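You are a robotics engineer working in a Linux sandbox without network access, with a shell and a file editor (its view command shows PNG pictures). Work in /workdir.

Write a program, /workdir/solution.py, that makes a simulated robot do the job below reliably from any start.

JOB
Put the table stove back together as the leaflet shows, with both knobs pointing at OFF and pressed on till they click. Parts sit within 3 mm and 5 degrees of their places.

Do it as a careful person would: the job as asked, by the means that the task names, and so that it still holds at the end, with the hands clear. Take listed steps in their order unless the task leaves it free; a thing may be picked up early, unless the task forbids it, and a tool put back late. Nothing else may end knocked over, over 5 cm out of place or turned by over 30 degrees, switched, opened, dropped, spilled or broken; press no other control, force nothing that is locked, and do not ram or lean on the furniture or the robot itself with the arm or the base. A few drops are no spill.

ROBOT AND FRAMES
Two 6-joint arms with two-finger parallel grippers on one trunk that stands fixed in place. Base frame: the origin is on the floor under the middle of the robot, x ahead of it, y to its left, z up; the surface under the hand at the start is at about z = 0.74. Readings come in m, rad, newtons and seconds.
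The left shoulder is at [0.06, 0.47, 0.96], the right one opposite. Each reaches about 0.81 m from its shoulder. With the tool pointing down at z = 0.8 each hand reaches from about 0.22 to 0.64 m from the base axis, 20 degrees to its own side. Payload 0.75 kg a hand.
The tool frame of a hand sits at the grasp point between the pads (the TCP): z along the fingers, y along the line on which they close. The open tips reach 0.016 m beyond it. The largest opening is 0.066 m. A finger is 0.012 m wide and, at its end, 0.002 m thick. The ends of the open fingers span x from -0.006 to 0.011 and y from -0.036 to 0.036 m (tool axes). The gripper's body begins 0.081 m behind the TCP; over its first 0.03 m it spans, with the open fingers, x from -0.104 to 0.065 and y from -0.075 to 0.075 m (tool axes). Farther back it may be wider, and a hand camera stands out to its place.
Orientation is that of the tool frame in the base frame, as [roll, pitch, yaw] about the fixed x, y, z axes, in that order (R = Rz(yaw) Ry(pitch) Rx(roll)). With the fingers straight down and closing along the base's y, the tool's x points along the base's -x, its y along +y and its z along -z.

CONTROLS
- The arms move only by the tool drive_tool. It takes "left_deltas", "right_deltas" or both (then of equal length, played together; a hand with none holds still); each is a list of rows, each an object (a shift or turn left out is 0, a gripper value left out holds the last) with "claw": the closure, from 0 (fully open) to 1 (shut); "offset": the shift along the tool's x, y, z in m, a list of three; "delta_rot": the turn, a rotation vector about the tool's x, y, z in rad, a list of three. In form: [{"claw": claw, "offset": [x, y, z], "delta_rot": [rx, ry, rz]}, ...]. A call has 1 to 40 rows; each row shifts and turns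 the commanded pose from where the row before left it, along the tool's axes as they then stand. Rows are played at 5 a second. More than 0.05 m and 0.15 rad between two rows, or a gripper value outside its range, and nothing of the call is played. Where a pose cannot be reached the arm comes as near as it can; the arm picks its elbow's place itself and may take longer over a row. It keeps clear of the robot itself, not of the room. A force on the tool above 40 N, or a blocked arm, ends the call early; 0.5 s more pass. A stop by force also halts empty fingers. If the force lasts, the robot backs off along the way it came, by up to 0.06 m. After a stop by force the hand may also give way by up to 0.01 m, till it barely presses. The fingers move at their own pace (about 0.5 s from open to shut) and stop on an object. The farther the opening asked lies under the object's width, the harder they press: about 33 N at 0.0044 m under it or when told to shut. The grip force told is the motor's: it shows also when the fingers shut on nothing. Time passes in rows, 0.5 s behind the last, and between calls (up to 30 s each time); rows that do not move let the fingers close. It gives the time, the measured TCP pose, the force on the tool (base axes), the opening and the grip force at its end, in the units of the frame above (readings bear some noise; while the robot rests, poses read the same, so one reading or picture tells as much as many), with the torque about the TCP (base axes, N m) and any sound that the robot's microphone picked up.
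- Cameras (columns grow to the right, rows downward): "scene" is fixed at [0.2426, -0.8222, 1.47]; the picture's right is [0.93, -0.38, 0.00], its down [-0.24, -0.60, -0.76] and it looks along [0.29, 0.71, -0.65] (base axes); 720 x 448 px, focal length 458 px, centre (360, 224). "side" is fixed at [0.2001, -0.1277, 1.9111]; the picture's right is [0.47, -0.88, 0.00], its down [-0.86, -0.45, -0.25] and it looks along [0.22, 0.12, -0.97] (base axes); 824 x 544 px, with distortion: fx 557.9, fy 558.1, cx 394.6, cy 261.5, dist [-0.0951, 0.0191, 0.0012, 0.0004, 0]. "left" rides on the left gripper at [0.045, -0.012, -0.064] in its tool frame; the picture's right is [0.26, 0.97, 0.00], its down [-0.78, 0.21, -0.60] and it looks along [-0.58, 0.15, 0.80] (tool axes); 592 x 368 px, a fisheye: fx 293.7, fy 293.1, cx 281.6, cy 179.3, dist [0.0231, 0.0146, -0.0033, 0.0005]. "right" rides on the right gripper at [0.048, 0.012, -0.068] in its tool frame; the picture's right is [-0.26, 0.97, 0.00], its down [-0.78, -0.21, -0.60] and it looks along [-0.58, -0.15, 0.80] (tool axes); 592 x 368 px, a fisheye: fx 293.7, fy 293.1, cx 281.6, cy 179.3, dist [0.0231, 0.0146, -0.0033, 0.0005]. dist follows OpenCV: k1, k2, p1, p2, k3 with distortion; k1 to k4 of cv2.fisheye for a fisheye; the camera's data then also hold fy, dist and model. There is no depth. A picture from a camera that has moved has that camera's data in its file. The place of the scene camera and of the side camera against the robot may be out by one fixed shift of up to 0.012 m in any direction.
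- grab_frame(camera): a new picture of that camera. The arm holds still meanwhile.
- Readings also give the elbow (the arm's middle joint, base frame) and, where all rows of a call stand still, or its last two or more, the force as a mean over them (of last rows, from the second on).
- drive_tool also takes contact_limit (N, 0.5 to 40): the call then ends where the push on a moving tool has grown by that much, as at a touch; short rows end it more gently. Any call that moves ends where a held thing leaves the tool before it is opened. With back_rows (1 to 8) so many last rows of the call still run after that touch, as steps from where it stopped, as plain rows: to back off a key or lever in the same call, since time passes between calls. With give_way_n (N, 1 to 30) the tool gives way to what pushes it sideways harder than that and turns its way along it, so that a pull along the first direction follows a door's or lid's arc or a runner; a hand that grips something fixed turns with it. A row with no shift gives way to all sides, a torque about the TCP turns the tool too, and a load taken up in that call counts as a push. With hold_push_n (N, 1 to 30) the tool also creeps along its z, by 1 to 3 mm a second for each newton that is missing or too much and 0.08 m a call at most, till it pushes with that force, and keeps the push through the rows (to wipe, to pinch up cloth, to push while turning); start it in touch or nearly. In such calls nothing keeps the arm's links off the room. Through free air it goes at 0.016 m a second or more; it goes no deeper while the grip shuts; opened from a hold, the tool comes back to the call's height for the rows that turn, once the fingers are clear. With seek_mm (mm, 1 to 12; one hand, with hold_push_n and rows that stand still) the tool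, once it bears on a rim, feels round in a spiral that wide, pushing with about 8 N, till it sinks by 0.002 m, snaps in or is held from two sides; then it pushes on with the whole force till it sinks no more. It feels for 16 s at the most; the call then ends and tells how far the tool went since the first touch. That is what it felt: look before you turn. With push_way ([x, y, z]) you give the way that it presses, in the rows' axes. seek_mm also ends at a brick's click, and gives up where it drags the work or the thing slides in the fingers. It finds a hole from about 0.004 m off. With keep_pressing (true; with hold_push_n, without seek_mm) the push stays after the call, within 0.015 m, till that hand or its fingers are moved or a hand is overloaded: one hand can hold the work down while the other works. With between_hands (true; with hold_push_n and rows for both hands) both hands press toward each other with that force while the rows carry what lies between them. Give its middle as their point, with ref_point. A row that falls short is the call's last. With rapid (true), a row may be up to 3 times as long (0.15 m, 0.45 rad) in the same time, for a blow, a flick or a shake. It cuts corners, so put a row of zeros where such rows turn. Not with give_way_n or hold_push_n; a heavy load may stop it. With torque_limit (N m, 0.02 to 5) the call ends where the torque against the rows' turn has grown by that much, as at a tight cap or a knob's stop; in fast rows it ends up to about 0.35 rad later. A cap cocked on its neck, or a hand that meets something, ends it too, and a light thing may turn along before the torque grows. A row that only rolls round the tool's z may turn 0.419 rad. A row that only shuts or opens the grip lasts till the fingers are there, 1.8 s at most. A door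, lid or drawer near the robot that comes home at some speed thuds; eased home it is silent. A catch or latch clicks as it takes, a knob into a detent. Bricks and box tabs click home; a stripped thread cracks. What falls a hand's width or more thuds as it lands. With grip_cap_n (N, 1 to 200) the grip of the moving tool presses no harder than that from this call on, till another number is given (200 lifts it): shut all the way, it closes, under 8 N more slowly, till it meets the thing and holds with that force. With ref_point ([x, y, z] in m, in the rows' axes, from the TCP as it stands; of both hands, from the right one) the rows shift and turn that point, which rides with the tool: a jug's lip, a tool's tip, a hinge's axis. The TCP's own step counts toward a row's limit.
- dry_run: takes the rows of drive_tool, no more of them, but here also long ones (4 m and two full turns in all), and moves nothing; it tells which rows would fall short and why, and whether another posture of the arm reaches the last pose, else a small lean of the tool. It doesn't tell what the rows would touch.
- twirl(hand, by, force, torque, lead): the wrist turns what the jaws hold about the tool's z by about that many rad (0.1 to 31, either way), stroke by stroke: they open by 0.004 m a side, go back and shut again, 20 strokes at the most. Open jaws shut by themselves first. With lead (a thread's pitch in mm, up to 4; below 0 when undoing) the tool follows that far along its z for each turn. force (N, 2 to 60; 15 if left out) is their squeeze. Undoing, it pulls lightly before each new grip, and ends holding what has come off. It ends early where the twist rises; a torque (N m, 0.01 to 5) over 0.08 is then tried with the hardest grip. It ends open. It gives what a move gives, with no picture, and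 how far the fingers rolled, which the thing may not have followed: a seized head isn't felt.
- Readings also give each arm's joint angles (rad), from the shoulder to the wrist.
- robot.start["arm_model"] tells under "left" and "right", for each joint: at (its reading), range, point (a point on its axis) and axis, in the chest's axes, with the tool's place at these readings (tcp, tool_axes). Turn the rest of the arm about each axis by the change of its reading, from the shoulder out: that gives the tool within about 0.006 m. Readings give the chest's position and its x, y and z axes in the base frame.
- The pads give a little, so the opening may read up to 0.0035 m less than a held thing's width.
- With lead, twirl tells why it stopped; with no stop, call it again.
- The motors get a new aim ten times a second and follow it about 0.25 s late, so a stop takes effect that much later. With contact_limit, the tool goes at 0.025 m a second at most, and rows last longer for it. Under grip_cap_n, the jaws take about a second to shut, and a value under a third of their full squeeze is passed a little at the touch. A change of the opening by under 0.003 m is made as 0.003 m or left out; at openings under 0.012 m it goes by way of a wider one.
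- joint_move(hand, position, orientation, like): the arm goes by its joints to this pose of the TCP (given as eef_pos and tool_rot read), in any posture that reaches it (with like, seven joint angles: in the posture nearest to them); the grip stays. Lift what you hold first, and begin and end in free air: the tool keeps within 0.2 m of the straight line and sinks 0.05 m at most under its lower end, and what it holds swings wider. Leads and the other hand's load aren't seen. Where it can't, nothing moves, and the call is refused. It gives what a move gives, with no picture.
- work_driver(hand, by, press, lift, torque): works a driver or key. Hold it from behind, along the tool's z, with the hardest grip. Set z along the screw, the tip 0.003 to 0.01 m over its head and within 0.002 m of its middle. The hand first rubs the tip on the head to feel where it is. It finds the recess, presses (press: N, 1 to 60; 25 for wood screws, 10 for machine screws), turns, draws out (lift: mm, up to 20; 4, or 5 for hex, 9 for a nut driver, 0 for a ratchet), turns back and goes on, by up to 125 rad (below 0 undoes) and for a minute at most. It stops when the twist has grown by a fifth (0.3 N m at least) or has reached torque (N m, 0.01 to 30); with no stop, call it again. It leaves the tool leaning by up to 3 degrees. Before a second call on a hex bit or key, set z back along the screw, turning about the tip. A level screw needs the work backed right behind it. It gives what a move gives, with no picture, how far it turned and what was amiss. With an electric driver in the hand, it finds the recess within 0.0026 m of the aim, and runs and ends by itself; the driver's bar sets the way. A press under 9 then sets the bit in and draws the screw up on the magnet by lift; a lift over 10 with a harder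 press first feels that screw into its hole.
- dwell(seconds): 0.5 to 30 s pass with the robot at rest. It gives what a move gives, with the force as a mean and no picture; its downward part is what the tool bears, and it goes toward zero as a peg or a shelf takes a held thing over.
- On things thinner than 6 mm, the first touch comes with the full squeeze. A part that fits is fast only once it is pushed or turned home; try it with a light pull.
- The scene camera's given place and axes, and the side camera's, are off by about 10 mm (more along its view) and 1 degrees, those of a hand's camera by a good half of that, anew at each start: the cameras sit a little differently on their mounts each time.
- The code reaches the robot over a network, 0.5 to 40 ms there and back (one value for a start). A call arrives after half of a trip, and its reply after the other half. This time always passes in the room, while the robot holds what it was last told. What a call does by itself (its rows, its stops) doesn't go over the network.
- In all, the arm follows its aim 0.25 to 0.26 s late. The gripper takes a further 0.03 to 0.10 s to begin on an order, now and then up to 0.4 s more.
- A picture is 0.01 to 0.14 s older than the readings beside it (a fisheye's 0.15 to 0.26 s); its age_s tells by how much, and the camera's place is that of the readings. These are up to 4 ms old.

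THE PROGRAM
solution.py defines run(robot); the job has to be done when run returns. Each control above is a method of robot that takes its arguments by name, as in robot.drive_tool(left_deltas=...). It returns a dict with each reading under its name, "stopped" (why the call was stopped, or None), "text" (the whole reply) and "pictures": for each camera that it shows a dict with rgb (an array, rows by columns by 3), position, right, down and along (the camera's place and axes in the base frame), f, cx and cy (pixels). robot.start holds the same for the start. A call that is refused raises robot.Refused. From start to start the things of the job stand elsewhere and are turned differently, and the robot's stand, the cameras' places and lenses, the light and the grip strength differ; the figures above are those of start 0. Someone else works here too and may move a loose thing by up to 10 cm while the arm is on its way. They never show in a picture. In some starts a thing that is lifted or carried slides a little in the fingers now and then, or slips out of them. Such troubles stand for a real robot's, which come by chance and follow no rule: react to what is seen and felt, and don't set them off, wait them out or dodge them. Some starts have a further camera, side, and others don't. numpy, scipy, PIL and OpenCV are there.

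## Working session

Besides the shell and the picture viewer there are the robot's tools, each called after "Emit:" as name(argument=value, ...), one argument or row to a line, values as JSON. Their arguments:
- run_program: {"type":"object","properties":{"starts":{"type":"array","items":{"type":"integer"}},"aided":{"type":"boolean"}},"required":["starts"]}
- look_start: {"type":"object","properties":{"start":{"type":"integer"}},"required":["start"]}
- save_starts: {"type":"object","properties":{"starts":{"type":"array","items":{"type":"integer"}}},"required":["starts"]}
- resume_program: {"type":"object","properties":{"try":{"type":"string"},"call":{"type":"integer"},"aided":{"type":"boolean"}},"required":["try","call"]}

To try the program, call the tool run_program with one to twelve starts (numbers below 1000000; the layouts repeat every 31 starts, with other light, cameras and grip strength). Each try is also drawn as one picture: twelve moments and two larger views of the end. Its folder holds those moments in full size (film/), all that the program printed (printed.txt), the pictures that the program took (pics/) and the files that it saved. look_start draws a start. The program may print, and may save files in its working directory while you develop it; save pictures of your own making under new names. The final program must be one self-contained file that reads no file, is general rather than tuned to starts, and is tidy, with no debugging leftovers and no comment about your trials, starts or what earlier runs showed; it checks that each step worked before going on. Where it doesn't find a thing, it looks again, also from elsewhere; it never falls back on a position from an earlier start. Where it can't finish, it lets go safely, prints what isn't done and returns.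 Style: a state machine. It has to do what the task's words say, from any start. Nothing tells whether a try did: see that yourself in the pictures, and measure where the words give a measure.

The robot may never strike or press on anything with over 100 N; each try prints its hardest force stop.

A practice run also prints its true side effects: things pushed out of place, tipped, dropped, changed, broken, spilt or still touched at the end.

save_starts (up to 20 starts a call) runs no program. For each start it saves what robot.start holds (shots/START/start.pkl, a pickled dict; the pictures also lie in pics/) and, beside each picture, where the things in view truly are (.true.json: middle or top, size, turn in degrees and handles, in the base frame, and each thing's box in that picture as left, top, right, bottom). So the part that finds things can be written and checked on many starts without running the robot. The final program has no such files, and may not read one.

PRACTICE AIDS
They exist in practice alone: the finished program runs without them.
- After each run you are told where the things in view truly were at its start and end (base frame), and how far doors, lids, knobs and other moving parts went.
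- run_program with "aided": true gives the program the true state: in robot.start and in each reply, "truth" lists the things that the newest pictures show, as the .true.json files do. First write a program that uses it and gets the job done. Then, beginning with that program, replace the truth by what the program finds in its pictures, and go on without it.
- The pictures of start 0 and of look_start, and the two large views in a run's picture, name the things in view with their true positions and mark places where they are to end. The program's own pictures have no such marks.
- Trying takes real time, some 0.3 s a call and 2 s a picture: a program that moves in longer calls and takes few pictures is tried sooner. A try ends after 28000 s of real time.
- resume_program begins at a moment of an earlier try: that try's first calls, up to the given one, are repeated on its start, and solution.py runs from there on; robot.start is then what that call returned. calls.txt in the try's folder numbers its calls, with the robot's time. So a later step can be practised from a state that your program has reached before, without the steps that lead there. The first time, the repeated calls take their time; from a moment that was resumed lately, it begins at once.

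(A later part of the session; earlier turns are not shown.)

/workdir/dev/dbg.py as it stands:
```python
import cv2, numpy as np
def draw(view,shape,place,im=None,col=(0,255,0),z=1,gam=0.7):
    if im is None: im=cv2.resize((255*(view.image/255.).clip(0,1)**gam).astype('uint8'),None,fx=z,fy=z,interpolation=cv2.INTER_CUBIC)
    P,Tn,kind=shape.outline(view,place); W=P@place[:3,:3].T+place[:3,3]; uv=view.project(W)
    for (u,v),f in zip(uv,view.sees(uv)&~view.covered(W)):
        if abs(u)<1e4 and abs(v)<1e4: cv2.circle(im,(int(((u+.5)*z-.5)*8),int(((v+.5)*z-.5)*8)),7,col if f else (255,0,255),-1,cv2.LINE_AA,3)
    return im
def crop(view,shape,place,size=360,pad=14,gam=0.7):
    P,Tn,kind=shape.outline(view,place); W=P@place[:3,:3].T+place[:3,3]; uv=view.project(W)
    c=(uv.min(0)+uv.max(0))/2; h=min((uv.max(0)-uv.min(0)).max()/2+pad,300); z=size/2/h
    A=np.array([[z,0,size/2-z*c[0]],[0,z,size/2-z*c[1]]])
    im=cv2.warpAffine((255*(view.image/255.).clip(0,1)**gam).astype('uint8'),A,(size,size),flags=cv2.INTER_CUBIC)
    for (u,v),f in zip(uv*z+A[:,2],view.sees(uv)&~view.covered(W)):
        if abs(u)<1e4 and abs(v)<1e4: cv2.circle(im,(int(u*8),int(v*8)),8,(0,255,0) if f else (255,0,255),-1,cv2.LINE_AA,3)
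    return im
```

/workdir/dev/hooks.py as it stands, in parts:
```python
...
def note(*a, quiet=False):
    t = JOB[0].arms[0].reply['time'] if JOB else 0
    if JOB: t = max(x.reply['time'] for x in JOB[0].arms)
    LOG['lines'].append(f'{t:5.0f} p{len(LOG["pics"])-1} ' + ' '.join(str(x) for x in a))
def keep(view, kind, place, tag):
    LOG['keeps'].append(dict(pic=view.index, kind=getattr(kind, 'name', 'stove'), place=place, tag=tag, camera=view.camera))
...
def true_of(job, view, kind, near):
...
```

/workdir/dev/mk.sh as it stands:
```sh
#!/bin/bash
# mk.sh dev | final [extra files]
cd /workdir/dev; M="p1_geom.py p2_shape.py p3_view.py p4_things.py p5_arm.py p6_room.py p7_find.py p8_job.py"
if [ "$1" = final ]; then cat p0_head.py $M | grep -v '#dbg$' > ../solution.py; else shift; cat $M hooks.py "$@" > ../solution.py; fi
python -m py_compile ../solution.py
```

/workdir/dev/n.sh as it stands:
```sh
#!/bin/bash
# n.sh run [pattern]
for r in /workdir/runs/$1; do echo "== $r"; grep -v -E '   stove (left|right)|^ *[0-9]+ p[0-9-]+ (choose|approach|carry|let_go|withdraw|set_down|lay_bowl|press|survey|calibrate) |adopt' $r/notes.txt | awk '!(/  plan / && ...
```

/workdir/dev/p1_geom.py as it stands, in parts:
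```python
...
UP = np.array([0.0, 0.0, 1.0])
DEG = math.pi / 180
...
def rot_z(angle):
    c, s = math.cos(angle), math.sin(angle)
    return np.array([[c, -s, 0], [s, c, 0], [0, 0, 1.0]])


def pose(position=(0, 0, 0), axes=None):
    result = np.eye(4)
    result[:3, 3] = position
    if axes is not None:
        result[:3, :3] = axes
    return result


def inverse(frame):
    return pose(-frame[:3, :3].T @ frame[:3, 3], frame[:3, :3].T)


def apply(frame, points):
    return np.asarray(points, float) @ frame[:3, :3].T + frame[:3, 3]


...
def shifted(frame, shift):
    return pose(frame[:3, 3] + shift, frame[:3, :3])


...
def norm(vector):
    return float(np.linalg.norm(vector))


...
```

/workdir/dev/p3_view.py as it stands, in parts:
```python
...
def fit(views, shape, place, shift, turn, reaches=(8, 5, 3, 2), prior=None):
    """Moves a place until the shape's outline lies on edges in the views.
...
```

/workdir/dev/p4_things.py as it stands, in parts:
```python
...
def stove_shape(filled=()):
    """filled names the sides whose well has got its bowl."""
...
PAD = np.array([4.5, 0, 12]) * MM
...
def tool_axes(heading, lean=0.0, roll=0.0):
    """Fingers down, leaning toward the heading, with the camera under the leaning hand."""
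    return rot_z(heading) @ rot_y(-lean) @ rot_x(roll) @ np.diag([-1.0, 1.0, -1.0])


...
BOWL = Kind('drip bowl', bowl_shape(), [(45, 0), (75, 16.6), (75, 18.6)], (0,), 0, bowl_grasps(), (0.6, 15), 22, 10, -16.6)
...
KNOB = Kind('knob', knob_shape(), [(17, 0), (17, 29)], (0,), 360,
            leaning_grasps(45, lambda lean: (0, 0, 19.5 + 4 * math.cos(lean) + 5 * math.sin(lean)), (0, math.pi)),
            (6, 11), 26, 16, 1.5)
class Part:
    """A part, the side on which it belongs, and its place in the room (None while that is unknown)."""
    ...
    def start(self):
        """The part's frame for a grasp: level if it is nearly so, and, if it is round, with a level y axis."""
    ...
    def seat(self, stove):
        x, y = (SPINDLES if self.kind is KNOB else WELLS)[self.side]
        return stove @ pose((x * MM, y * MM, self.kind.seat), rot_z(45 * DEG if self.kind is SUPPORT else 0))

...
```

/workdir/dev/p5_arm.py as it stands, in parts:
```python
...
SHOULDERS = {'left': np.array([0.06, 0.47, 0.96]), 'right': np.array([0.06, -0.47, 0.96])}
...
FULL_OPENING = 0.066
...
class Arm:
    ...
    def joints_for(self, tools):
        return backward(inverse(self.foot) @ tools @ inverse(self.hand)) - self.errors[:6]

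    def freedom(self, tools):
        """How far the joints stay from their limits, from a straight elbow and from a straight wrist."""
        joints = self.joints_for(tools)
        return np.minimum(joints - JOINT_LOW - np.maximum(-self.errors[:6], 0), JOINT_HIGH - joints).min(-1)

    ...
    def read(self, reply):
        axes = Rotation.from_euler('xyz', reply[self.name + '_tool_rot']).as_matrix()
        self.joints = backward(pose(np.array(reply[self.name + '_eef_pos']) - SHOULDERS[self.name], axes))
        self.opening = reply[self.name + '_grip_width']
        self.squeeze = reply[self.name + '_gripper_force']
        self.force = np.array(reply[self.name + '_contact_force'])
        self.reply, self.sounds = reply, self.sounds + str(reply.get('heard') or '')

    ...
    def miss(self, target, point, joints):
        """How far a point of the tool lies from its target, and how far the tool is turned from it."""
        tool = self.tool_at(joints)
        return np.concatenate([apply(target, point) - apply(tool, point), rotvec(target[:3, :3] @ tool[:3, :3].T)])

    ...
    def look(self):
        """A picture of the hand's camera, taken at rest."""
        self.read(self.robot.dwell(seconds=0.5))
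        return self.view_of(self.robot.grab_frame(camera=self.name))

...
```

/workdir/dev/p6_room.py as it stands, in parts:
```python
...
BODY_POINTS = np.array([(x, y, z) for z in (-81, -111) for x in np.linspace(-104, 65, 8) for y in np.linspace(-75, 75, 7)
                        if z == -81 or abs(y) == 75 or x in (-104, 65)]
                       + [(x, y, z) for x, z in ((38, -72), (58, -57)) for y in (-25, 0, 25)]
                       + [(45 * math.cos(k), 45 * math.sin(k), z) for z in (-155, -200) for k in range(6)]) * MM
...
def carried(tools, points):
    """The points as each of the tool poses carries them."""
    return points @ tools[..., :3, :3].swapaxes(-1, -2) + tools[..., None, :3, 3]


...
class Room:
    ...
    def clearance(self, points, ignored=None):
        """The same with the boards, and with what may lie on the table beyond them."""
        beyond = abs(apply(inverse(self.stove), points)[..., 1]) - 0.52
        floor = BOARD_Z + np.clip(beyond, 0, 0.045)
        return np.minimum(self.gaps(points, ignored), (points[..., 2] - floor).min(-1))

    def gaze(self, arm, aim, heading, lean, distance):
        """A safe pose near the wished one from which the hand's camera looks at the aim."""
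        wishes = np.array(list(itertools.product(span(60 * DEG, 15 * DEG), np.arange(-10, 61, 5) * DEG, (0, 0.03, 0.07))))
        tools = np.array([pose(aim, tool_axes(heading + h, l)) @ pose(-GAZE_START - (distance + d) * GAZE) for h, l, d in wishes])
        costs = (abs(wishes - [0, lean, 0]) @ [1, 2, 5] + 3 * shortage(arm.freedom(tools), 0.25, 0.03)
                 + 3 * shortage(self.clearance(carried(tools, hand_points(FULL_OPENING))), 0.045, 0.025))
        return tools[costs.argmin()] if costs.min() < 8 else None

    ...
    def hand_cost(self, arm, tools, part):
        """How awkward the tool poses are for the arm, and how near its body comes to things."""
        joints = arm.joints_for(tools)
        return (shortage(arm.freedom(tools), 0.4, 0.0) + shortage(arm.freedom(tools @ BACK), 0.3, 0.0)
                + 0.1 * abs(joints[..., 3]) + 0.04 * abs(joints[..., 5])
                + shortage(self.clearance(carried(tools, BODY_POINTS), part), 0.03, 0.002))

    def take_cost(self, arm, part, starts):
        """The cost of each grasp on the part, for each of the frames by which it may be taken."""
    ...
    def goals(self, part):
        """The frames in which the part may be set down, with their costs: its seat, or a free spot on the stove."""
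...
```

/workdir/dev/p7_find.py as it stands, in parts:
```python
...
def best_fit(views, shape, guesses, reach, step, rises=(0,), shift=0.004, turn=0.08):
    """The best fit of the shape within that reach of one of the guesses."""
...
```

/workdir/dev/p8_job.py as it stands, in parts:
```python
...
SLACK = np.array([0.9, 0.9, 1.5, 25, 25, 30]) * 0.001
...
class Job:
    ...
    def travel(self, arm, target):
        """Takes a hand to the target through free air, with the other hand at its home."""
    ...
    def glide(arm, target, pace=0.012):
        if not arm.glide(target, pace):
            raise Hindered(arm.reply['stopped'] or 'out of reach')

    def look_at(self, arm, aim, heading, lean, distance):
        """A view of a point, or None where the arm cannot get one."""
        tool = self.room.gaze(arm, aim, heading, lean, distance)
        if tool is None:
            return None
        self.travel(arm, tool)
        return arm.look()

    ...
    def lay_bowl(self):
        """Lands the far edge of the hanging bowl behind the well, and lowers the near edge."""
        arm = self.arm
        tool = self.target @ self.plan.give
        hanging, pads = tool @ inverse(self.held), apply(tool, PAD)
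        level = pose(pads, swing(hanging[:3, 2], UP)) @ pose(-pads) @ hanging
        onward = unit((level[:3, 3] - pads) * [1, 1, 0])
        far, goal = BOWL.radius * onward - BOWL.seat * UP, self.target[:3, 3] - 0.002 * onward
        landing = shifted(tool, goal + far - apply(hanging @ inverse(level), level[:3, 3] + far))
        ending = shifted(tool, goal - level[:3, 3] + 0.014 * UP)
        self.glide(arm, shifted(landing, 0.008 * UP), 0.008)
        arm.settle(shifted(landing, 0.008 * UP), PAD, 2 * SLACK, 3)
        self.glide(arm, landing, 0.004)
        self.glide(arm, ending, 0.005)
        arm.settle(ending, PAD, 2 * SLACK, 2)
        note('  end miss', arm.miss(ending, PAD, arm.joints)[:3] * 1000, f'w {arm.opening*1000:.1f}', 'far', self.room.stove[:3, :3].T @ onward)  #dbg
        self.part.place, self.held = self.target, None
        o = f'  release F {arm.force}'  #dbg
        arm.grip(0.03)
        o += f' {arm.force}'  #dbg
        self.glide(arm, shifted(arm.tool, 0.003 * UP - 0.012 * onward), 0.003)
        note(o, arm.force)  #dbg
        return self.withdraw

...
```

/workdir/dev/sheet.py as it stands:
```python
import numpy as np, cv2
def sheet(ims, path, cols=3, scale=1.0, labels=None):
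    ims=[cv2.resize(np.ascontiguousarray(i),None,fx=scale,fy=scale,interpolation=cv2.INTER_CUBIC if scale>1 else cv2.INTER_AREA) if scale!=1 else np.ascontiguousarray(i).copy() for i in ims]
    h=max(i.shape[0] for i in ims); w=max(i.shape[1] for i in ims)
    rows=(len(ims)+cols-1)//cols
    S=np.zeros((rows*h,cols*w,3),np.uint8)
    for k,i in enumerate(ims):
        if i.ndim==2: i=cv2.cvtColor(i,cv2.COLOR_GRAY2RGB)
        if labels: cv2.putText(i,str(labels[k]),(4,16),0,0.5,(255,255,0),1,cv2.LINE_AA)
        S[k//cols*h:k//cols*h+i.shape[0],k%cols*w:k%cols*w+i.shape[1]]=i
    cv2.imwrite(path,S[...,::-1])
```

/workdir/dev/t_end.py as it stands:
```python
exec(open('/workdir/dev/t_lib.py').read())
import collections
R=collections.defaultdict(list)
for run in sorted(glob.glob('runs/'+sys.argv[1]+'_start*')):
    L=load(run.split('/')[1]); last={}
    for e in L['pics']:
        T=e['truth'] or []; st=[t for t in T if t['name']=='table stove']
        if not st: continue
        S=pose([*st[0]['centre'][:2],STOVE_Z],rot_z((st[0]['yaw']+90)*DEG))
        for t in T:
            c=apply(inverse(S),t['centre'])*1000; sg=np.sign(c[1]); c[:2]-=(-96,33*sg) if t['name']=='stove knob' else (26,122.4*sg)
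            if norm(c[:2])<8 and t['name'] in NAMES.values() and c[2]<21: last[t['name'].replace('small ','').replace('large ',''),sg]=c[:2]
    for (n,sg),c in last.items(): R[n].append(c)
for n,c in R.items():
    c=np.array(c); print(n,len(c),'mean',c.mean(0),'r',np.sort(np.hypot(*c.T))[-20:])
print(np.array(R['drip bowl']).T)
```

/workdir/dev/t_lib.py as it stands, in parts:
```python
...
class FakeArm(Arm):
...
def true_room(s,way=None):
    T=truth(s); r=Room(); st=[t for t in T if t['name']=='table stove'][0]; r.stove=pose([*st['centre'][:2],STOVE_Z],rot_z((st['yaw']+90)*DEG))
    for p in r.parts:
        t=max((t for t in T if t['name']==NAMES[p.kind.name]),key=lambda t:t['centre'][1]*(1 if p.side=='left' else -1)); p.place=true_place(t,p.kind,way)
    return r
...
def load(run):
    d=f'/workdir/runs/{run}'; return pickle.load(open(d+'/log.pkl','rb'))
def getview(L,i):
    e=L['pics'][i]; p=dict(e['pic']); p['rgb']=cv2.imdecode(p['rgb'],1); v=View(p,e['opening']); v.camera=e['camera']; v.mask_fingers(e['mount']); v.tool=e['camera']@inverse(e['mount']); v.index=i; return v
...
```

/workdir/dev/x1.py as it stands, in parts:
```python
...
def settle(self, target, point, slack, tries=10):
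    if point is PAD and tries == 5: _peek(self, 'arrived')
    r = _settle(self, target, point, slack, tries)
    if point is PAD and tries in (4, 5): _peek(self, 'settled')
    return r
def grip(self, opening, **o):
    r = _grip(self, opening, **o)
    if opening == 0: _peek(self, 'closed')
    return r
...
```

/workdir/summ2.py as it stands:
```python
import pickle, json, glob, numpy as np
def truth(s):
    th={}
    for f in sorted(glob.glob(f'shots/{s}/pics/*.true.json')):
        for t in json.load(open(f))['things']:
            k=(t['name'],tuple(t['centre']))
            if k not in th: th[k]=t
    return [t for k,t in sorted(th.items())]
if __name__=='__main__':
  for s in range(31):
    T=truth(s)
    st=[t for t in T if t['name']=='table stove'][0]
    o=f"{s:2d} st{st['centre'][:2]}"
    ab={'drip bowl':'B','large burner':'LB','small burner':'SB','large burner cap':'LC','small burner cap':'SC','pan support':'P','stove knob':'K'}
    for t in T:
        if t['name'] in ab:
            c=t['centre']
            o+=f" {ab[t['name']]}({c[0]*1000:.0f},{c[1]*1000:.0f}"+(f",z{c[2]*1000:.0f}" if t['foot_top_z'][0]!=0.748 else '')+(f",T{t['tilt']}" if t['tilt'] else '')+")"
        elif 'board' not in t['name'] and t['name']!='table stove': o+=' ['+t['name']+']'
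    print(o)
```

```bash
cd /workdir/dev; python - <<'E'
exec(open('t_lib.py').read())
S=pickle.load(open(glob.glob('shots/*/start.pkl')[0],'rb'))
m=S['arm_model']['left']; print([j['range'] for j in (m['joints'] if 'joints' in m else m.values()) if isinstance(j,dict) and 'range' in j])
np.set_printoptions(precision=3)
L=load('023_start10'); print(L['arms']['left'][0][:9], L['arms']['right'][0][:9])
for n in ('left','right'):
  a=FakeArm(n,L['arms'][n][0]); r=true_room(10); r.stove=L['stove']
  for p in r.parts[:4]: p.place=p.seat(r.stove)
  p=r.parts[4]; k=p.kind; starts=p.start()@k.turns; tc=r.take_cost(a,p,starts); g=r.goals(p)[0][0]; gc=r.hand_cost(a,g@k.gives[:,None],p)
  for i in range(9,14):
    T=g[gc[i].argmin()]@k.gives[i]; U=starts[tc[i].argmin()]@k.takes[i]
    print(n,5*i,f'take {tc[i].min():.2f} clear {r.clearance(carried(U,BODY_POINTS),p)*1000:.0f} give {gc[i].min():.2f} clear {r.clearance(carried(T,BODY_POINTS),p)*1000:.0f} kind {k.costs[i]:.2f}',a.joints_for(T))
# furthest wells over all layouts
o=[]
for s in range(31):
    r=true_room(s); o.append((round(max(min(norm((p.seat(r.stove)[:3,3]-sh)[:2]) for sh in SHOULDERS.values()) for p in r.parts[:2]),3),s))
print(sorted(o)[::-1][:8])
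E
```

```text
[]
[ 0.011 -0.002  0.003 -0.059 -0.029  0.015  0.002 -0.002 -0.   ] [ 0.024  0.004 -0.005 -0.105  0.002 -0.022 -0.002  0.002 -0.002]
left 45 take 0.23 clear 24 give 71.24 clear 28 kind 0.61 [-0.619  1.34   0.194 -0.032  0.864  0.118]
left 50 take 0.44 clear 17 give 40.53 clear 21 kind 0.72 [-0.617  1.36   0.194 -0.054  0.758  0.136]
left 55 take 0.80 clear 9 give 27.22 clear 13 kind 0.84 [-0.615  1.309  0.345 -0.1    0.573  0.183]
left 60 take 3.12 clear 1 give 3.50 clear 6 kind 0.97 [-0.613  1.215  0.589 -0.232  0.343  0.317]
left 65 take 30.94 clear -6 give 9.41 clear 2 kind 1.11 [-0.556  1.234  0.605 -0.944  0.389  1.108]
right 45 take 0.23 clear 24 give 67.65 clear 28 kind 0.61 [ 0.659  1.33   0.203 -0.049  0.844  0.25 ]
right 50 take 0.45 clear 17 give 77.62 clear 21 kind 0.72 [ 0.662  1.35   0.203 -0.086  0.74   0.28 ]
right 55 take 0.82 clear 9 give 92.01 clear 20 kind 0.84 [ 0.751  1.372  0.203 -0.571  0.837  0.904]
right 60 take 3.14 clear 1 give 50.78 clear 6 kind 0.97 [ 0.617  1.398  0.203  0.193  0.503 -0.073]
right 65 take 30.98 clear -6 give 58.71 clear 2 kind 1.11 [ 0.617  1.425  0.203  0.222  0.389 -0.1  ]
[(0.769, 10), (0.699, 18), (0.699, 15), (0.699, 2), (0.69, 20), (0.674, 4), (0.659, 23), (0.656, 17)]
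```

```bash
cd /workdir/dev; python - <<'E'
import pickle,glob
S=pickle.load(open(glob.glob('../shots/*/start.pkl')[0],'rb'))
m=S['arm_model']['left']
print(str(m)[:900])
E
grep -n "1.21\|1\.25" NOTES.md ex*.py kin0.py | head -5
```

```text
{'at': [0.73199, 0.23981, 0.0, 1.51896, 0.00157, 1.40499, 0.72815], 'range': [[-3.05433, 3.05433], [-1.81514, 1.22173], [0.0, 0.0], [0.03491, 3.10669], [-3.05433, 3.05433], [-1.8326, 2.19911], [-3.05433, 3.05433]], 'point': [[0.06, 0.47, -0.048], [0.06, 0.47, 0.0], [0.06, 0.47, 0.0], [0.156, 0.3837, 0.2773], [0.3022, 0.2524, 0.2399], [0.3752, 0.1867, 0.2212], [0.3734, 0.1882, 0.1165]], 'axis': [[0.0, 0.0, -1.0], [0.6684, 0.7438, 0.0], [0.0, 0.0, 0.0], [0.6684, 0.7438, 0.0], [-0.7307, 0.6566, 0.1869], [0.6682, 0.744, -0.0015], [0.0176, -0.0138, 0.9998]], 'slides': [False, False, False, False, False, False, False], 'tcp': [0.3718, 0.1895, 0.0215], 'tool_axes': [[-0.9999, 0.0026, 0.0168], [0.0029, 0.9999, 0.0137], [-0.0168, 0.0138, -0.9998]]}
```

```bash
cd /workdir/dev
python - <<'E'
def sub(f,a,b,n=1):
    s=open(f).read(); assert s.count(a)>=1,(f,a); open(f,'w').write(s.replace(a,b) if n==0 else s.replace(a,b,n))
sub('p4_things.py',"19.5 + 4 * math.cos(lean)","22.3 + 4 * math.cos(lean)")
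sub('p8_job.py',"goal - level[:3, 3] + 0.014 * UP","goal - level[:3, 3] + 0.018 * UP")
sub('p8_job.py',"arm.grip(0.03)\n","arm.grip(0.026)\n")
sub('p8_job.py',"0.003 * UP - 0.012 * onward","0.002 * UP - 0.014 * onward")
E
cat > x2.py <<'E'

_choose = Job.choose
def choose(self):
    if not (self.room.parts[0].seated and self.room.parts[1].seated): return _choose(self)
    for arm, part in zip(self.arms, self.room.parts):
        seat = part.seat(self.room.stove); side = 1 if arm.name == 'left' else -1
        def measure(tag):
            arm.grip(FULL_OPENING)
            v = self.look_at(arm, seat[:3, 3] + 0.01 * UP, -side * 30 * DEG, 25 * DEG, 0.19)
            b = best_fit([v], BOWL.shape, [seat], 0.005, 0.0015, (0,), 0.003, 0.01)
            s = fit([v], self.stove_shape(), self.room.stove, 0.0015, 0.004)
            keep(v, BOWL, b.place, 'b'); keep(v, None, s.place, 'stove')
            note(f'  {tag} q{b.quality:.2f}/{b.met} s{s.quality:.2f}/{s.met}', (inverse(part.seat(s.place)) @ b.place)[:3, 3] * 1000, true_of(self, v, BOWL, seat))
        measure('first')
        for k in range(8):
            way = rot_z(k * 135 * DEG + (0 if side > 0 else 22 * DEG))[:, 0]
            arm.grip(0)
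            spot = seat[:3, 3] + 0.002 * UP + rot_z(-side * 30 * DEG)[:, 0] * -0.033
            tool = pose(spot, tool_axes(-side * 30 * DEG, 15 * DEG)) @ pose([-0.0095, 0, -0.016])
            self.travel(arm, shifted(tool, 0.04 * UP)); self.glide(arm, shifted(tool, 0.004 * UP), 0.005)
            arm.settle(shifted(tool, 0.004 * UP), PAD, 2 * SLACK, 2); f0 = arm.force
            self.glide(arm, shifted(tool, -0.004 * UP), 0.003); f1 = arm.force; a = arm.tool
            self.glide(arm, shifted(a, 0.008 * way), 0.002); b = arm.tool
            note('  drag', way[:2] * 8, 'z', (a[2, 3] - tool[2, 3]) * 1000 // .1 * .1, 'went', (apply(b, PAD) - apply(a, PAD)) * 1000, f0, f1, arm.force)
            self.glide(arm, shifted(b, 0.04 * UP), 0.006)
            measure('then')
    return None
Job.choose = choose
E
./mk.sh dev x2.py
```

```text
(no output)
```

Emit:
run_program(
  starts=[0],
  aided=true,
)

```text
start 0: the program ran to its end; ended at 585 s after 386 calls; force stops 0; side effects: none; picture: runs/024_start0/film.png
truly, at the start (base frame, m): table stove middle [0.51, 0.0, 0.782], turned -90.0 degrees; drip bowl middle [0.347, 0.428, 0.757], turned 95.0 degrees; pan support middle [0.583, 0.419, 0.767], turned 115.0 degrees; small burner middle [0.328, 0.196, 0.768], turned -175.0 degrees; small burner cap middle [0.281, 0.108, 0.755], turned -98.0 degrees; drip bowl middle [0.37, -0.421, 0.757], turned 103.0 degrees; pan support middle [0.645, -0.341, 0.767], turned -179.0 degrees; large burner middle [0.308, -0.199, 0.768], turned -23.0 degrees; large burner cap middle [0.315, -0.09, 0.755], turned -90.0 degrees; stove knob middle [0.315, 0.031, 0.762], turned -125.0 degrees; stove knob middle [0.315, -0.031, 0.762], turned -55.0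 degrees; narrow white board middle [0.315, 0.0, 0.744], turned -90.0 degrees; long grey board middle [0.488, -0.358, 0.744], turned -90.0 degrees
truly, at the end (base frame, m): table stove middle [0.51, 0.0, 0.782], turned -90.0 degrees; drip bowl middle [0.537, 0.121, 0.8], turned -2.0 degrees; pan support middle [0.583, 0.419, 0.767], turned 115.0 degrees; small burner middle [0.328, 0.196, 0.768], turned -175.0 degrees; small burner cap middle [0.281, 0.108, 0.755], turned -98.0 degrees; drip bowl middle [0.537, -0.122, 0.8], turned 5.0 degrees; pan support middle [0.645, -0.341, 0.767], turned -179.0 degrees; large burner middle [0.308, -0.199, 0.768], turned -23.0 degrees; large burner cap middle [0.315, -0.09, 0.755], turned -90.0 degrees; stove knob middle [0.315, 0.031, 0.762], turned -125.0 degrees; stove knob middle [0.315, -0.031, 0.762], turned -55.0 degrees; long grey board middle [0.488, -0.358, 0.744], turned -90.0 degrees; narrow white board middle [0.315, 0.0, 0.744], turned -90.0 degrees; long white board middle [0.462, 0.403, 0.744], turned -97.0 degrees; white cake box right front ear middle [0.361, 0.649, 0.741], turned to -0.0 degrees (shut 90.0, open 0.0); white cake box right side middle [0.468, 0.649, 0.741], turned to -0.0 degrees (shut 90.0, open 0.0)
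truly, parts that move: white cake box right side turns from 90 (shut) to 0 (open) degrees: -0 at the start, -0 to -0 on the way, -0 at the end; white cake box right back ear turns from 90 (shut) to 0 (open) degrees: 0 at the start, 0 to 0 on the way, 0 at the end; white cake box right front ear turns from 90 (shut) to 0 (open) degrees: -0 at the start, -0 to -0 on the way, -0 at the end; white cake box inner wall turns from 90 (shut) to 0 (open) degrees: -0 at the start, -0 to -0 on the way, -0 at the end
tries [1, 1, 0, 0, 0, 0, 0, 0, 0, 0] cpu 56
```

```bash
cd /workdir/dev; ./n.sh '024_start0' 'release|after|drag|then|first' | cut -c1-150
```

```text
== /workdir/runs/024_start0
p24 release F [-2.4 3.9 4.1] [-1.4 0.9 7.] [8.8 -6.7 0.2]
p25 after q0.77/106 [1.8 -1.2 0.6] tilt 0.5 yaw -80.0 TRUE [3.8 -1.4 -0.7] tilt 0 yaw 88 z -17
p28 release F [-6.2 -1.6 3.9] [-1.8 -0.4 5.4] [9.4 5.6 -2.2]
p29 after q0.79/79 [-1.2 0.7 -0.] tilt 0.9 yaw -10.0 TRUE [-0.2 1.4 -0.7] tilt 0 yaw 96 z -17
p30 first q0.69/86 s0.79/34 [2.4 -1.1 0.6] TRUE [3.8 -1.4 -0.7] tilt 0 yaw 88 z -17
p30 drag [8. 0.] z 1.7000000000000002 went [8.7 -4.7 0.3] [-2.6 2.1 3.2] [-7.2 6.1 7.1] [-10.2 5.8 5.4]
p31 then q0.60/76 s0.80/39 [5.9 -2.6 -5.3] TRUE [3.8 -1.4 -0.7] tilt 0 yaw 88 z -17
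p31 drag [-5.7 5.7] z 1.9000000000000001 went [-5.4 4.2 0.1] [7.2 -6.6 -4.4] [-0.1 1.8 4.3] [10.3 -7.3 -2.3]
p32 then q0.70/87 s0.86/38 [2. -0.7 0.6] TRUE [2.8 -1.4 -0.7] tilt 0 yaw 88 z -17
p32 drag [-0. -8.] z 1.8 went [2.3 -3.6 0.1] [-1. -0.3 2.5] [-1.4 0.6 9.1] [-8.5 7.7 7.4]
p33 then q0.62/77 s0.86/37 [4.9 -2.7 -5.2] TRUE [2.8 -2.4 -0.7] tilt 0 yaw 88 z -17
p33 drag [5.7 5.7] z 1.9000000000000001 went [1.8 0. 0.1] [-2.6 2.2 3.1] [1.8 -0.7 7.8] [-9.6 5.1 5.6]
p34 then q0.70/88 s0.82/37 [1.9 -1.3 0.7] TRUE [2.8 -1.4 -0.7] tilt 0 yaw 88 z -17
p34 drag [-8. 0.] z 1.8 went [-5.2 1.6 0.2] [-0.8 -1.1 3.2] [1.4 -0.7 9.1] [9.7 -5.4 0.7]
p35 then q0.70/88 s0.87/39 [0.3 -1. 0.9] TRUE [1.8 -1.4 -0.7] tilt 0 yaw 88 z -17
p35 drag [5.7 -5.7] z 1.8 went [7.6 -5.8 0.2] [1. 0.1 2.9] [-5.7 3. 8.4] [-8.5 7.3 8.1]
p36 then q0.79/99 s0.77/37 [0.8 -1.9 1.4] TRUE [2.8 -2.4 -0.7] tilt 0 yaw 88 z -17
p36 drag [0. 8.] z 1.6 went [-1.9 3.1 0.5] [-2.8 1.6 1.7] [2.9 -2.8 9.6] [9. -7.7 0.9]
p37 then q0.73/91 s0.80/40 [1.9 -0.5 0.7] TRUE [2.8 -0.4 -0.7] tilt 0 yaw 88 z -17
p37 drag [-5.7 -5.7] z 1.8 went [-0.2 -0.2 0.2] [-0.9 0.2 3.1] [-0.4 1.3 7.4] [8.8 -3. 2.1]
p38 then q0.59/73 s0.86/38 [3.8 -2. -5.] TRUE [1.8 -1.4 -0.7] tilt 0 yaw 88 z -17
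p39 first q0.77/102 s0.88/58 [-2.6 0.2 0.9] TRUE [-0.2 1.4 -0.7] tilt 0 yaw 96 z -17
p39 drag [7.4 3.] z 1.7000000000000002 went [8.7 4.8 0.] [3.5 3.7 -2.5] [-6.8 -3.9 5.3] [-10.6 -7.3 4.]
p40 then q0.78/105 s0.86/62 [-0.3 0.9 1.] TRUE [1.8 2.4 -0.7] tilt 0 yaw 96 z -17
p40 drag [-7.4 3.1] z 1.5 went [-1.4 0. 0.2] [2.1 0.7 2.7] [-7.9 -6.8 10.2] [10.2 5.9 2.2]
p41 then q0.79/106 s0.86/59 [-2.5 0.9 1.] TRUE [-0.2 2.4 -0.7] tilt 0 yaw 95 z -17
p41 drag [3. -7.4] z 1.7000000000000002 went [4.5 -2.1 0.] [-5.2 -3.2 2.4] [-8.7 -8. 7.2] [8.9 9.9 -1.6]
p42 then q0.75/100 s0.89/63 [-1.5 0.2 1.1] TRUE [0.8 1.4 -0.7] tilt 0 yaw 95 z -17
p42 drag [3.1 7.4] z 1.8 went [4.9 5.3 -0.2] [-0.4 -0.8 2.7] [0.8 -0.2 6.4] [-9.9 -8.6 5.7]
p43 then q0.77/103 s0.81/54 [-0.3 1. 0.8] TRUE [1.8 2.4 -0.7] tilt 0 yaw 95 z -17
p43 drag [-7.4 -3.] z 1.6 went [-4.8 -3.6 0.1] [-1.1 -0.3 3.7] [1.6 0.2 8.6] [10.4 7.9 0.4]
p44 then q0.78/105 s0.88/59 [-2.8 -0.8 1.] TRUE [-1.2 0.4 -0.7] tilt 0 yaw 95 z -17
p44 drag [7.4 -3.1] z 1.5 went [4.5 1.2 0.1] [2.3 1. 3.] [0.2 1.4 6.7] [-10.7 -6.3 5.4]
p45 then q0.74/101 s0.88/64 [0.4 -0.5 0.9] TRUE [2.8 1.4 -0.7] tilt 0 yaw 95 z -17
p45 drag [-3. 7.4] z 1.6 went [1.9 3. 0.1] [-0.1 1.8 2.6] [-5.1 -2.6 8.2] [-8. -8.4 6.5]
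p46 then q0.69/93 s0.87/60 [1.7 0.6 0.4] TRUE [2.8 1.4 -0.7] tilt 0 yaw 95 z -17
p46 drag [-3.1 -7.4] z 1.6 went [-2.6 -2.9 0.2] [2.2 0.5 2.1] [-3.6 -4.3 7.6] [8.9 10. 0.]
p47 then q0.76/103 s0.87/60 [-0.2 -1. 0.9] TRUE [1.8 0.4 -0.7] tilt 0 yaw 95 z -17
```

```bash
cd /workdir/dev; cat > x2.py <<'E'

_choose = Job.choose
def choose(self):
    if not (self.room.parts[0].seated and self.room.parts[1].seated): return _choose(self)
    for arm, part in zip(self.arms, self.room.parts):
        seat = part.seat(self.room.stove); side = 1 if arm.name == 'left' else -1
        arm.grip(FULL_OPENING)
        eye = self.room.gaze(arm, seat[:3, 3] + 0.01 * UP, -side * 35 * DEG, 35 * DEG, 0.18)
        def measure(tag):
            self.travel(arm, eye); arm.grip(FULL_OPENING); v = arm.look(); keep(v, BOWL, seat, 'm' + arm.name)
            note(f'  {tag}', true_of(self, v, BOWL, seat))
        measure('first')
        for k in range(12):
            way = rot_z(k * 150 * DEG + (0 if side > 0 else 15 * DEG))[:, 0]
            arm.grip(0)
            def at(r, z): return pose(seat[:3, 3] + z * UP + r * way, tool_axes(-side * 35 * DEG, 5 * DEG)) @ pose([-0.0045, 0, -0.016])
            self.travel(arm, at(0.046, 0.05)); self.glide(arm, at(0.046, 0.0135), 0.008)
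            self.glide(arm, at(0.064, 0.0135), 0.004); arm.settle(at(0.064, 0.0135), PAD, 2 * SLACK, 2)
            note('  drag', way[:2] * 10, arm.miss(at(0.064, 0.0135), PAD, arm.joints)[:3] * 1000, arm.force)
            self.glide(arm, at(0.05, 0.016), 0.005); self.glide(arm, at(0.05, 0.05), 0.01)
            measure('then')
    return None
Job.choose = choose
E
./mk.sh dev x2.py
```

```text
(no output)
```

Emit:
run_program(
  starts=[0],
  aided=true,
)

```text
start 0: the program ran to its end; ended at 922 s after 580 calls; force stops 27, the hardest at 40 N; side effects: none; picture: runs/025_start0/film.png
truly, at the start (base frame, m): table stove middle [0.51, 0.0, 0.782], turned -90.0 degrees; drip bowl middle [0.347, 0.428, 0.757], turned 95.0 degrees; pan support middle [0.583, 0.419, 0.767], turned 115.0 degrees; small burner middle [0.328, 0.196, 0.768], turned -175.0 degrees; small burner cap middle [0.281, 0.108, 0.755], turned -98.0 degrees; drip bowl middle [0.37, -0.421, 0.757], turned 103.0 degrees; pan support middle [0.645, -0.341, 0.767], turned -179.0 degrees; large burner middle [0.308, -0.199, 0.768], turned -23.0 degrees; large burner cap middle [0.315, -0.09, 0.755], turned -90.0 degrees; stove knob middle [0.315, 0.031, 0.762], turned -125.0 degrees; stove knob middle [0.315, -0.031, 0.762], turned -55.0 degrees; narrow white board middle [0.315, 0.0, 0.744], turned -90.0 degrees; long grey board middle [0.488, -0.358, 0.744], turned -90.0 degrees
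truly, at the end (base frame, m): table stove middle [0.51, 0.0, 0.782], turned -90.0 degrees; drip bowl middle [0.539, 0.121, 0.8], turned -2.0 degrees; pan support middle [0.583, 0.419, 0.767], turned 115.0 degrees; small burner middle [0.328, 0.196, 0.768], turned -175.0 degrees; small burner cap middle [0.281, 0.108, 0.755], turned -98.0 degrees; drip bowl middle [0.535, -0.123, 0.8], turned 4.0 degrees; pan support middle [0.645, -0.341, 0.767], turned -179.0 degrees; large burner middle [0.308, -0.199, 0.768], turned -23.0 degrees; large burner cap middle [0.315, -0.09, 0.755], turned -90.0 degrees; stove knob middle [0.315, 0.031, 0.762], turned -125.0 degrees; stove knob middle [0.315, -0.031, 0.762], turned -55.0 degrees; stove leaflet middle [0.775, 0.024, 0.873], turned -87.0 degrees; long white board middle [0.462, 0.403, 0.744], turned -97.0 degrees; narrow white board middle [0.315, 0.0, 0.744], turned -90.0 degrees; long grey board middle [0.488, -0.358, 0.744], turned -90.0 degrees; folded orange t-shirt middle [0.605, -0.575, 0.771], turned -89.0 degrees
truly, parts that move: white cake box right side turns from 90 (shut) to 0 (open) degrees: -0 at the start, -0 to -0 on the way, -0 at the end; white cake box right back ear turns from 90 (shut) to 0 (open) degrees: 0 at the start, 0 to 0 on the way, 0 at the end; white cake box right front ear turns from 90 (shut) to 0 (open) degrees: -0 at the start, -0 to -0 on the way, -0 at the end; white cake box inner wall turns from 90 (shut) to 0 (open) degrees: -0 at the start, -0 to -0 on the way, -0 at the end
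top); the commanded pose is now the measured one
right drip bowl: stopped in row 19 (left hand): the force on the tool passed its limit at 40 N (the readings are from after the stop); the commanded pose is now the measured one
right drip bowl: stopped in row 18 (left hand): the force on the tool passed its limit at 40 N (the readings are from after the stop); the commanded pose is now the measured one
right drip bowl: stopped in row 18 (left hand): the force on the tool passed its limit at 40 N (the readings are from after the stop); the commanded pose is now the measured one
right drip bowl: stopped in row 18 (left hand): the force on the tool passed its limit at 40 N (the readings are from after the stop); the commanded pose is now the measured one
right drip bowl: stopped in row 19 (left hand): the force on the tool passed its limit at 40 N (the readings are from after the stop); the commanded pose is now the measured one
right drip bowl: stopped in row 2 (left hand): the force on the tool passed its limit at 40 N (the readings are from after the stop); the commanded pose is now the measured one
right drip bowl: stopped in row 18 (left hand): the force on the tool passed its limit at 40 N (the readings are from after the stop); the commanded pose is now the measured one
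right drip bowl: out of reach
right drip bowl: out of reach
right drip bowl: out of reach
right drip bowl: out of reach
right drip bowl: out of reach
right drip bowl: stopped in row 19 (left hand): the force on the tool passed its limit at 40 N (the readings are from after the stop); the commanded pose is now the measured one
right drip bowl: stopped in row 19 (left hand): the force on the tool passed its limit at 40 N (the readings are from after the stop); the commanded pose is now the measured one
right drip bowl: stopped in row 19 (left hand): the force on the tool passed its limit at 40 N (the readings are from after the stop); the commanded pose is now the measured one
right drip bowl: stopped in row 17 (left hand): the force on the tool passed its limit at 40 N (the readings are from after the stop); the commanded pose is now the measured one
right drip bowl: out of reach
right drip bowl: out of reach
right drip bowl: out of reach
right drip bowl: out of reach
right drip bowl: out of reach
right drip bowl: out of reach
right drip bowl: out of reach
right drip bowl: out of reach
right drip bowl: out of reach
right drip bowl: out of reach
tries [1, 1, 0, 0, 0, 0, 0, 0, 0, 0] cpu 65
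```

```bash
cd /workdir/dev; cat > t_play.py <<'E'
exec(open('/workdir/dev/t_lib.py').read())
np.set_printoptions(precision=2)
L=load(sys.argv[1]); ims=[]
for side in ('left','right'):
    P=[]
    for k in [k for k in L['keeps'] if k['tag']=='m'+side]:
        v=getview(L,k['pic']); part=Part(BOWL,side)
        s=fit([v],stove_shape(('left','right')),L['stove'],0.0015,0.003); seat=part.seat(s.place)
        b=max((fit([v],BOWL.shape,shifted(seat,np.array([dx,dy,0])),(.003,.003,.0001),.0005,(5,4,3,2,2)) for dx in(-.002,0,.002) for dy in(-.002,0,.002)),key=lambda f:f.met)
        st=[t for t in L['pics'][k['pic']]['truth'] if t['name']=='table stove'][0]
        t=min((t for t in L['pics'][k['pic']]['truth'] if t['name']=='drip bowl'),key=lambda t:norm(np.array(t['centre'])-seat[:3,3]))
        P.append([*(inverse(seat)@b.place)[:2,3]*1000,*(np.array(t['centre'])-st['centre'])[:2]*1000-(26,122*(1 if side=='left' else -1)),b.quality,s.quality,st['centre'][0]*1000,st['centre'][1]*1000])
    ims.append(draw(v,BOWL.shape,b.place,draw(v,stove_shape(('left','right')),s.place),(0,255,255)))
    P=np.array(P); Q=P[1:,:2]; c=np.linalg.lstsq(np.c_[2*Q,np.ones(len(Q))],(Q**2).sum(1),rcond=None)[0][:2]
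    print(side,'centre',c); print(np.c_[P,np.hypot(*(P[:,:2]-c).T)])
sheet(ims,'/tmp/a.png',cols=2)
E
python t_play.py 025_start0;  ./n.sh '025_start0' 'drag' | head -6
```

```text
left centre [ 2.58 -0.26]
[[  3.66  -0.85   3.    -1.     0.7    0.77 510.     0.     1.24]
 [  2.45  -0.78   3.    -1.     0.69   0.69 510.     0.     0.54]
 [  1.58  -0.78   3.    -1.     0.62   0.68 510.     0.     1.13]
 [  1.98  -0.82   3.    -1.     0.67   0.65 510.     0.     0.82]
 [  1.93  -0.96   3.    -1.     0.68   0.75 510.     0.     0.96]
 [  1.5   -0.7    3.    -1.     0.7    0.74 510.     0.     1.17]
 [  3.46  -0.77   3.    -1.     0.7    0.79 510.     0.     1.02]
 [  2.58  -0.87   3.    -1.     0.66   0.74 510.     0.     0.61]
 [  2.8   -0.93   3.    -1.     0.7    0.67 510.     0.     0.71]
 [  1.91  -0.92   3.    -1.     0.69   0.68 510.     0.     0.94]
 [  2.77  -0.89   3.    -1.     0.73   0.69 510.     0.     0.66]
 [  2.71  -0.83   3.    -1.     0.71   0.74 510.     0.     0.59]
 [  2.56  -0.64   3.    -1.     0.68   0.77 510.     0.     0.39]
 [  2.38  -0.87   3.    -1.     0.68   0.7  510.     0.     0.64]
 [  2.92  -0.94   3.    -1.     0.67   0.72 510.     0.     0.77]
 [  2.57  -0.81   3.    -1.     0.74   0.7  510.     0.     0.55]
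 [  2.78  -1.01   3.    -1.     0.7    0.72 510.     0.     0.78]
 [  1.85  -0.99   3.    -1.     0.71   0.75 510.     0.     1.03]
 [  2.73  -0.78   3.    -1.     0.72   0.72 510.     0.     0.55]
 [  3.18  -0.66   3.    -1.     0.65   0.7  510.     0.     0.73]
 [  1.93  -0.85   3.    -1.     0.7    0.65 510.     0.     0.88]
 [  2.04  -0.97   3.    -1.     0.64   0.78 510.     0.     0.89]
 [  1.76  -0.86   3.    -1.     0.67   0.68 510.     0.     1.02]
 [  1.62  -0.71   3.    -1.     0.7    0.78 510.     0.     1.06]
 [  1.85  -0.86   3.    -1.     0.72   0.72 510.     0.     0.95]
 [  1.7   -0.83   3.    -1.     0.65   0.75 510.     0.     1.05]
 [  3.72  -0.86   3.    -1.     0.69   0.9  510.     0.     1.29]
 [  3.41  -0.73   3.    -1.     0.7    0.8  510.     0.     0.96]
 [  3.71  -0.83   3.    -1.     0.68   0.8  510.     0.     1.27]
 [  3.55  -0.89   3.    -1.     0.69   0.78 510.     0.     1.16]
 [  2.45  -0.73   3.    -1.     0.7    0.72 510.     0.     0.49]
 [  2.95  -0.95   3.    -1.     0.66   0.68 510.     0.     0.79]
 [  1.41  -0.66   3.    -1.     0.69   0.78 510.     0.     1.23]
 [  2.19  -0.86   3.    -1.     0.69   0.67 510.     0.     0.72]
 [  3.68  -0.82   3.    -1.     0.72   0.82 510.     0.     1.24]
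 [  1.75  -0.88   3.    -1.     0.75   0.72 510.     0.     1.03]
 [  3.    -0.98   3.    -1.     0.7    0.75 510.     0.     0.84]
 [  2.56  -0.8    3.    -1.     0.73   0.72 510.     0.     0.54]
 [  2.63  -0.78   3.    -1.     0.7    0.74 510.     0.     0.53]
 [  1.96  -0.81   3.    -1.     0.75   0.72 510.     0.     0.82]
 [  1.83  -0.85   3.    -1.     0.7    0.72 510.     0.     0.96]]
== /workdir/runs/025_start0Traceback (most recent call last):
  File "/workdir/dev/t_play.py", line 14, in <module>
    P=np.array(P); Q=P[1:,:2]; c=np.linalg.lstsq(np.c_[2*Q,np.ones(len(Q))],(Q**2).sum(1),rcond=None)[0][:2]
                     ~^^^^^^^
IndexError: too many indices for array: array is 1-dimensional, but 2 were indexed
```

```bash
cd /workdir/dev; python - <<'E'
exec(open('t_lib.py').read())
np.set_printoptions(precision=2)
L=load('025_start0'); a=FakeArm('left',L['arms']['left'][0]); seat=Part(BOWL,'left').seat(L['stove'])
T=pose(seat[:3,3]+.05*UP+[.046,0,0],tool_axes(-35*DEG,5*DEG))@pose([-.0045,0,-.016]); print(a.joints_for(T),a.freedom(T))
k=[k for k in L['keeps'] if k['tag']=='mleft'][1]; v=getview(L,k['pic']); s=fit([v],stove_shape(('left','right')),L['stove'],0.0015,0.003)
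b=fit([v],BOWL.shape,shifted(seat,np.array([.003,-.001,0])),(.003,.003,.0001),.0005,(5,4,3,2,2))
im=draw(v,BOWL.shape,b.place,draw(v,stove_shape(('left','right')),s.place),(0,255,255))
fs=sorted(glob.glob('runs/025_start0/film/*.png')); f=cv2.imread(fs[6])[...,::-1]
sheet([cv2.resize(im,None,fx=1.6,fy=1.6,interpolation=cv2.INTER_CUBIC),cv2.resize(f,(947,589))],'/tmp/a.png',cols=2)
E
```

```text
[-0.57  1.22  0.19 -0.06  1.62 -0.01] -0.11429798527882765
```

View /tmp/a.png

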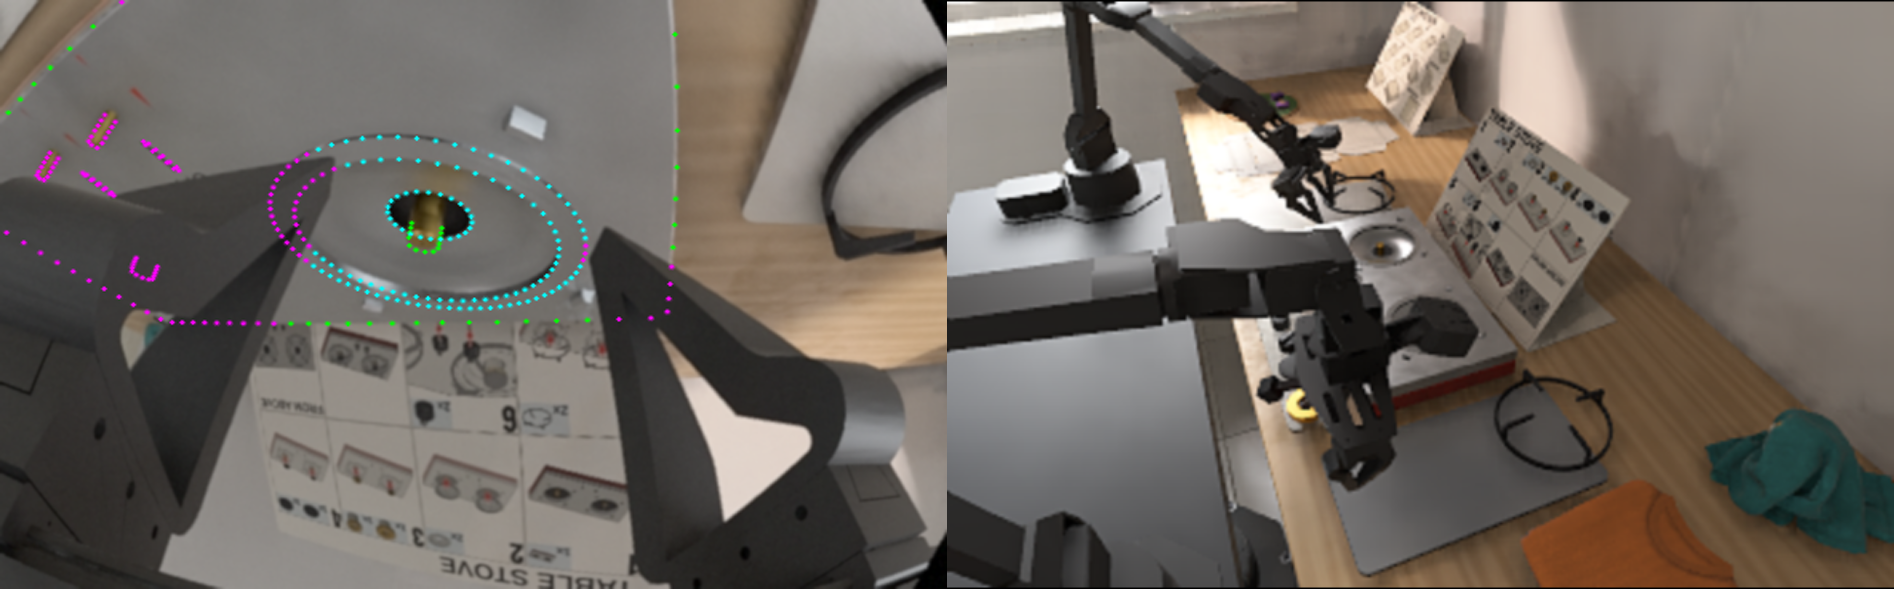

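```bash
cd /workdir/dev; sed -i 's/tool_axes(-side \* 35 \* DEG, 5 \* DEG)) @ pose(\[-0.0045, 0, -0.016\])/tool_axes(-side * 35 * DEG, (18 + 10 * way @ rot_z(-side * 35 * DEG)[:, 0]) * DEG)) @ pose([-0.0045, 0, -0.016])/; s/eye = self.room.gaze.*/eye = pose(seat[:3, 3] + 0.085 * UP - 0.0 * rot_z(-side * 35 * DEG)[:, 0], tool_axes(-side * 35 * DEG, 0))/; s/0.0135/0.015/g' x2.py; sed -i 's/^    if not (self.room.parts\[0\].seated.*/&\n    if self.troubles: return None/' x2.py; ./mk.sh dev x2.py; sed -i 's/print(np.c_\[P,np.hypot/print(np.c_[P[:,:6],np.hypot/' t_play.py
```

```text
(no output)
```

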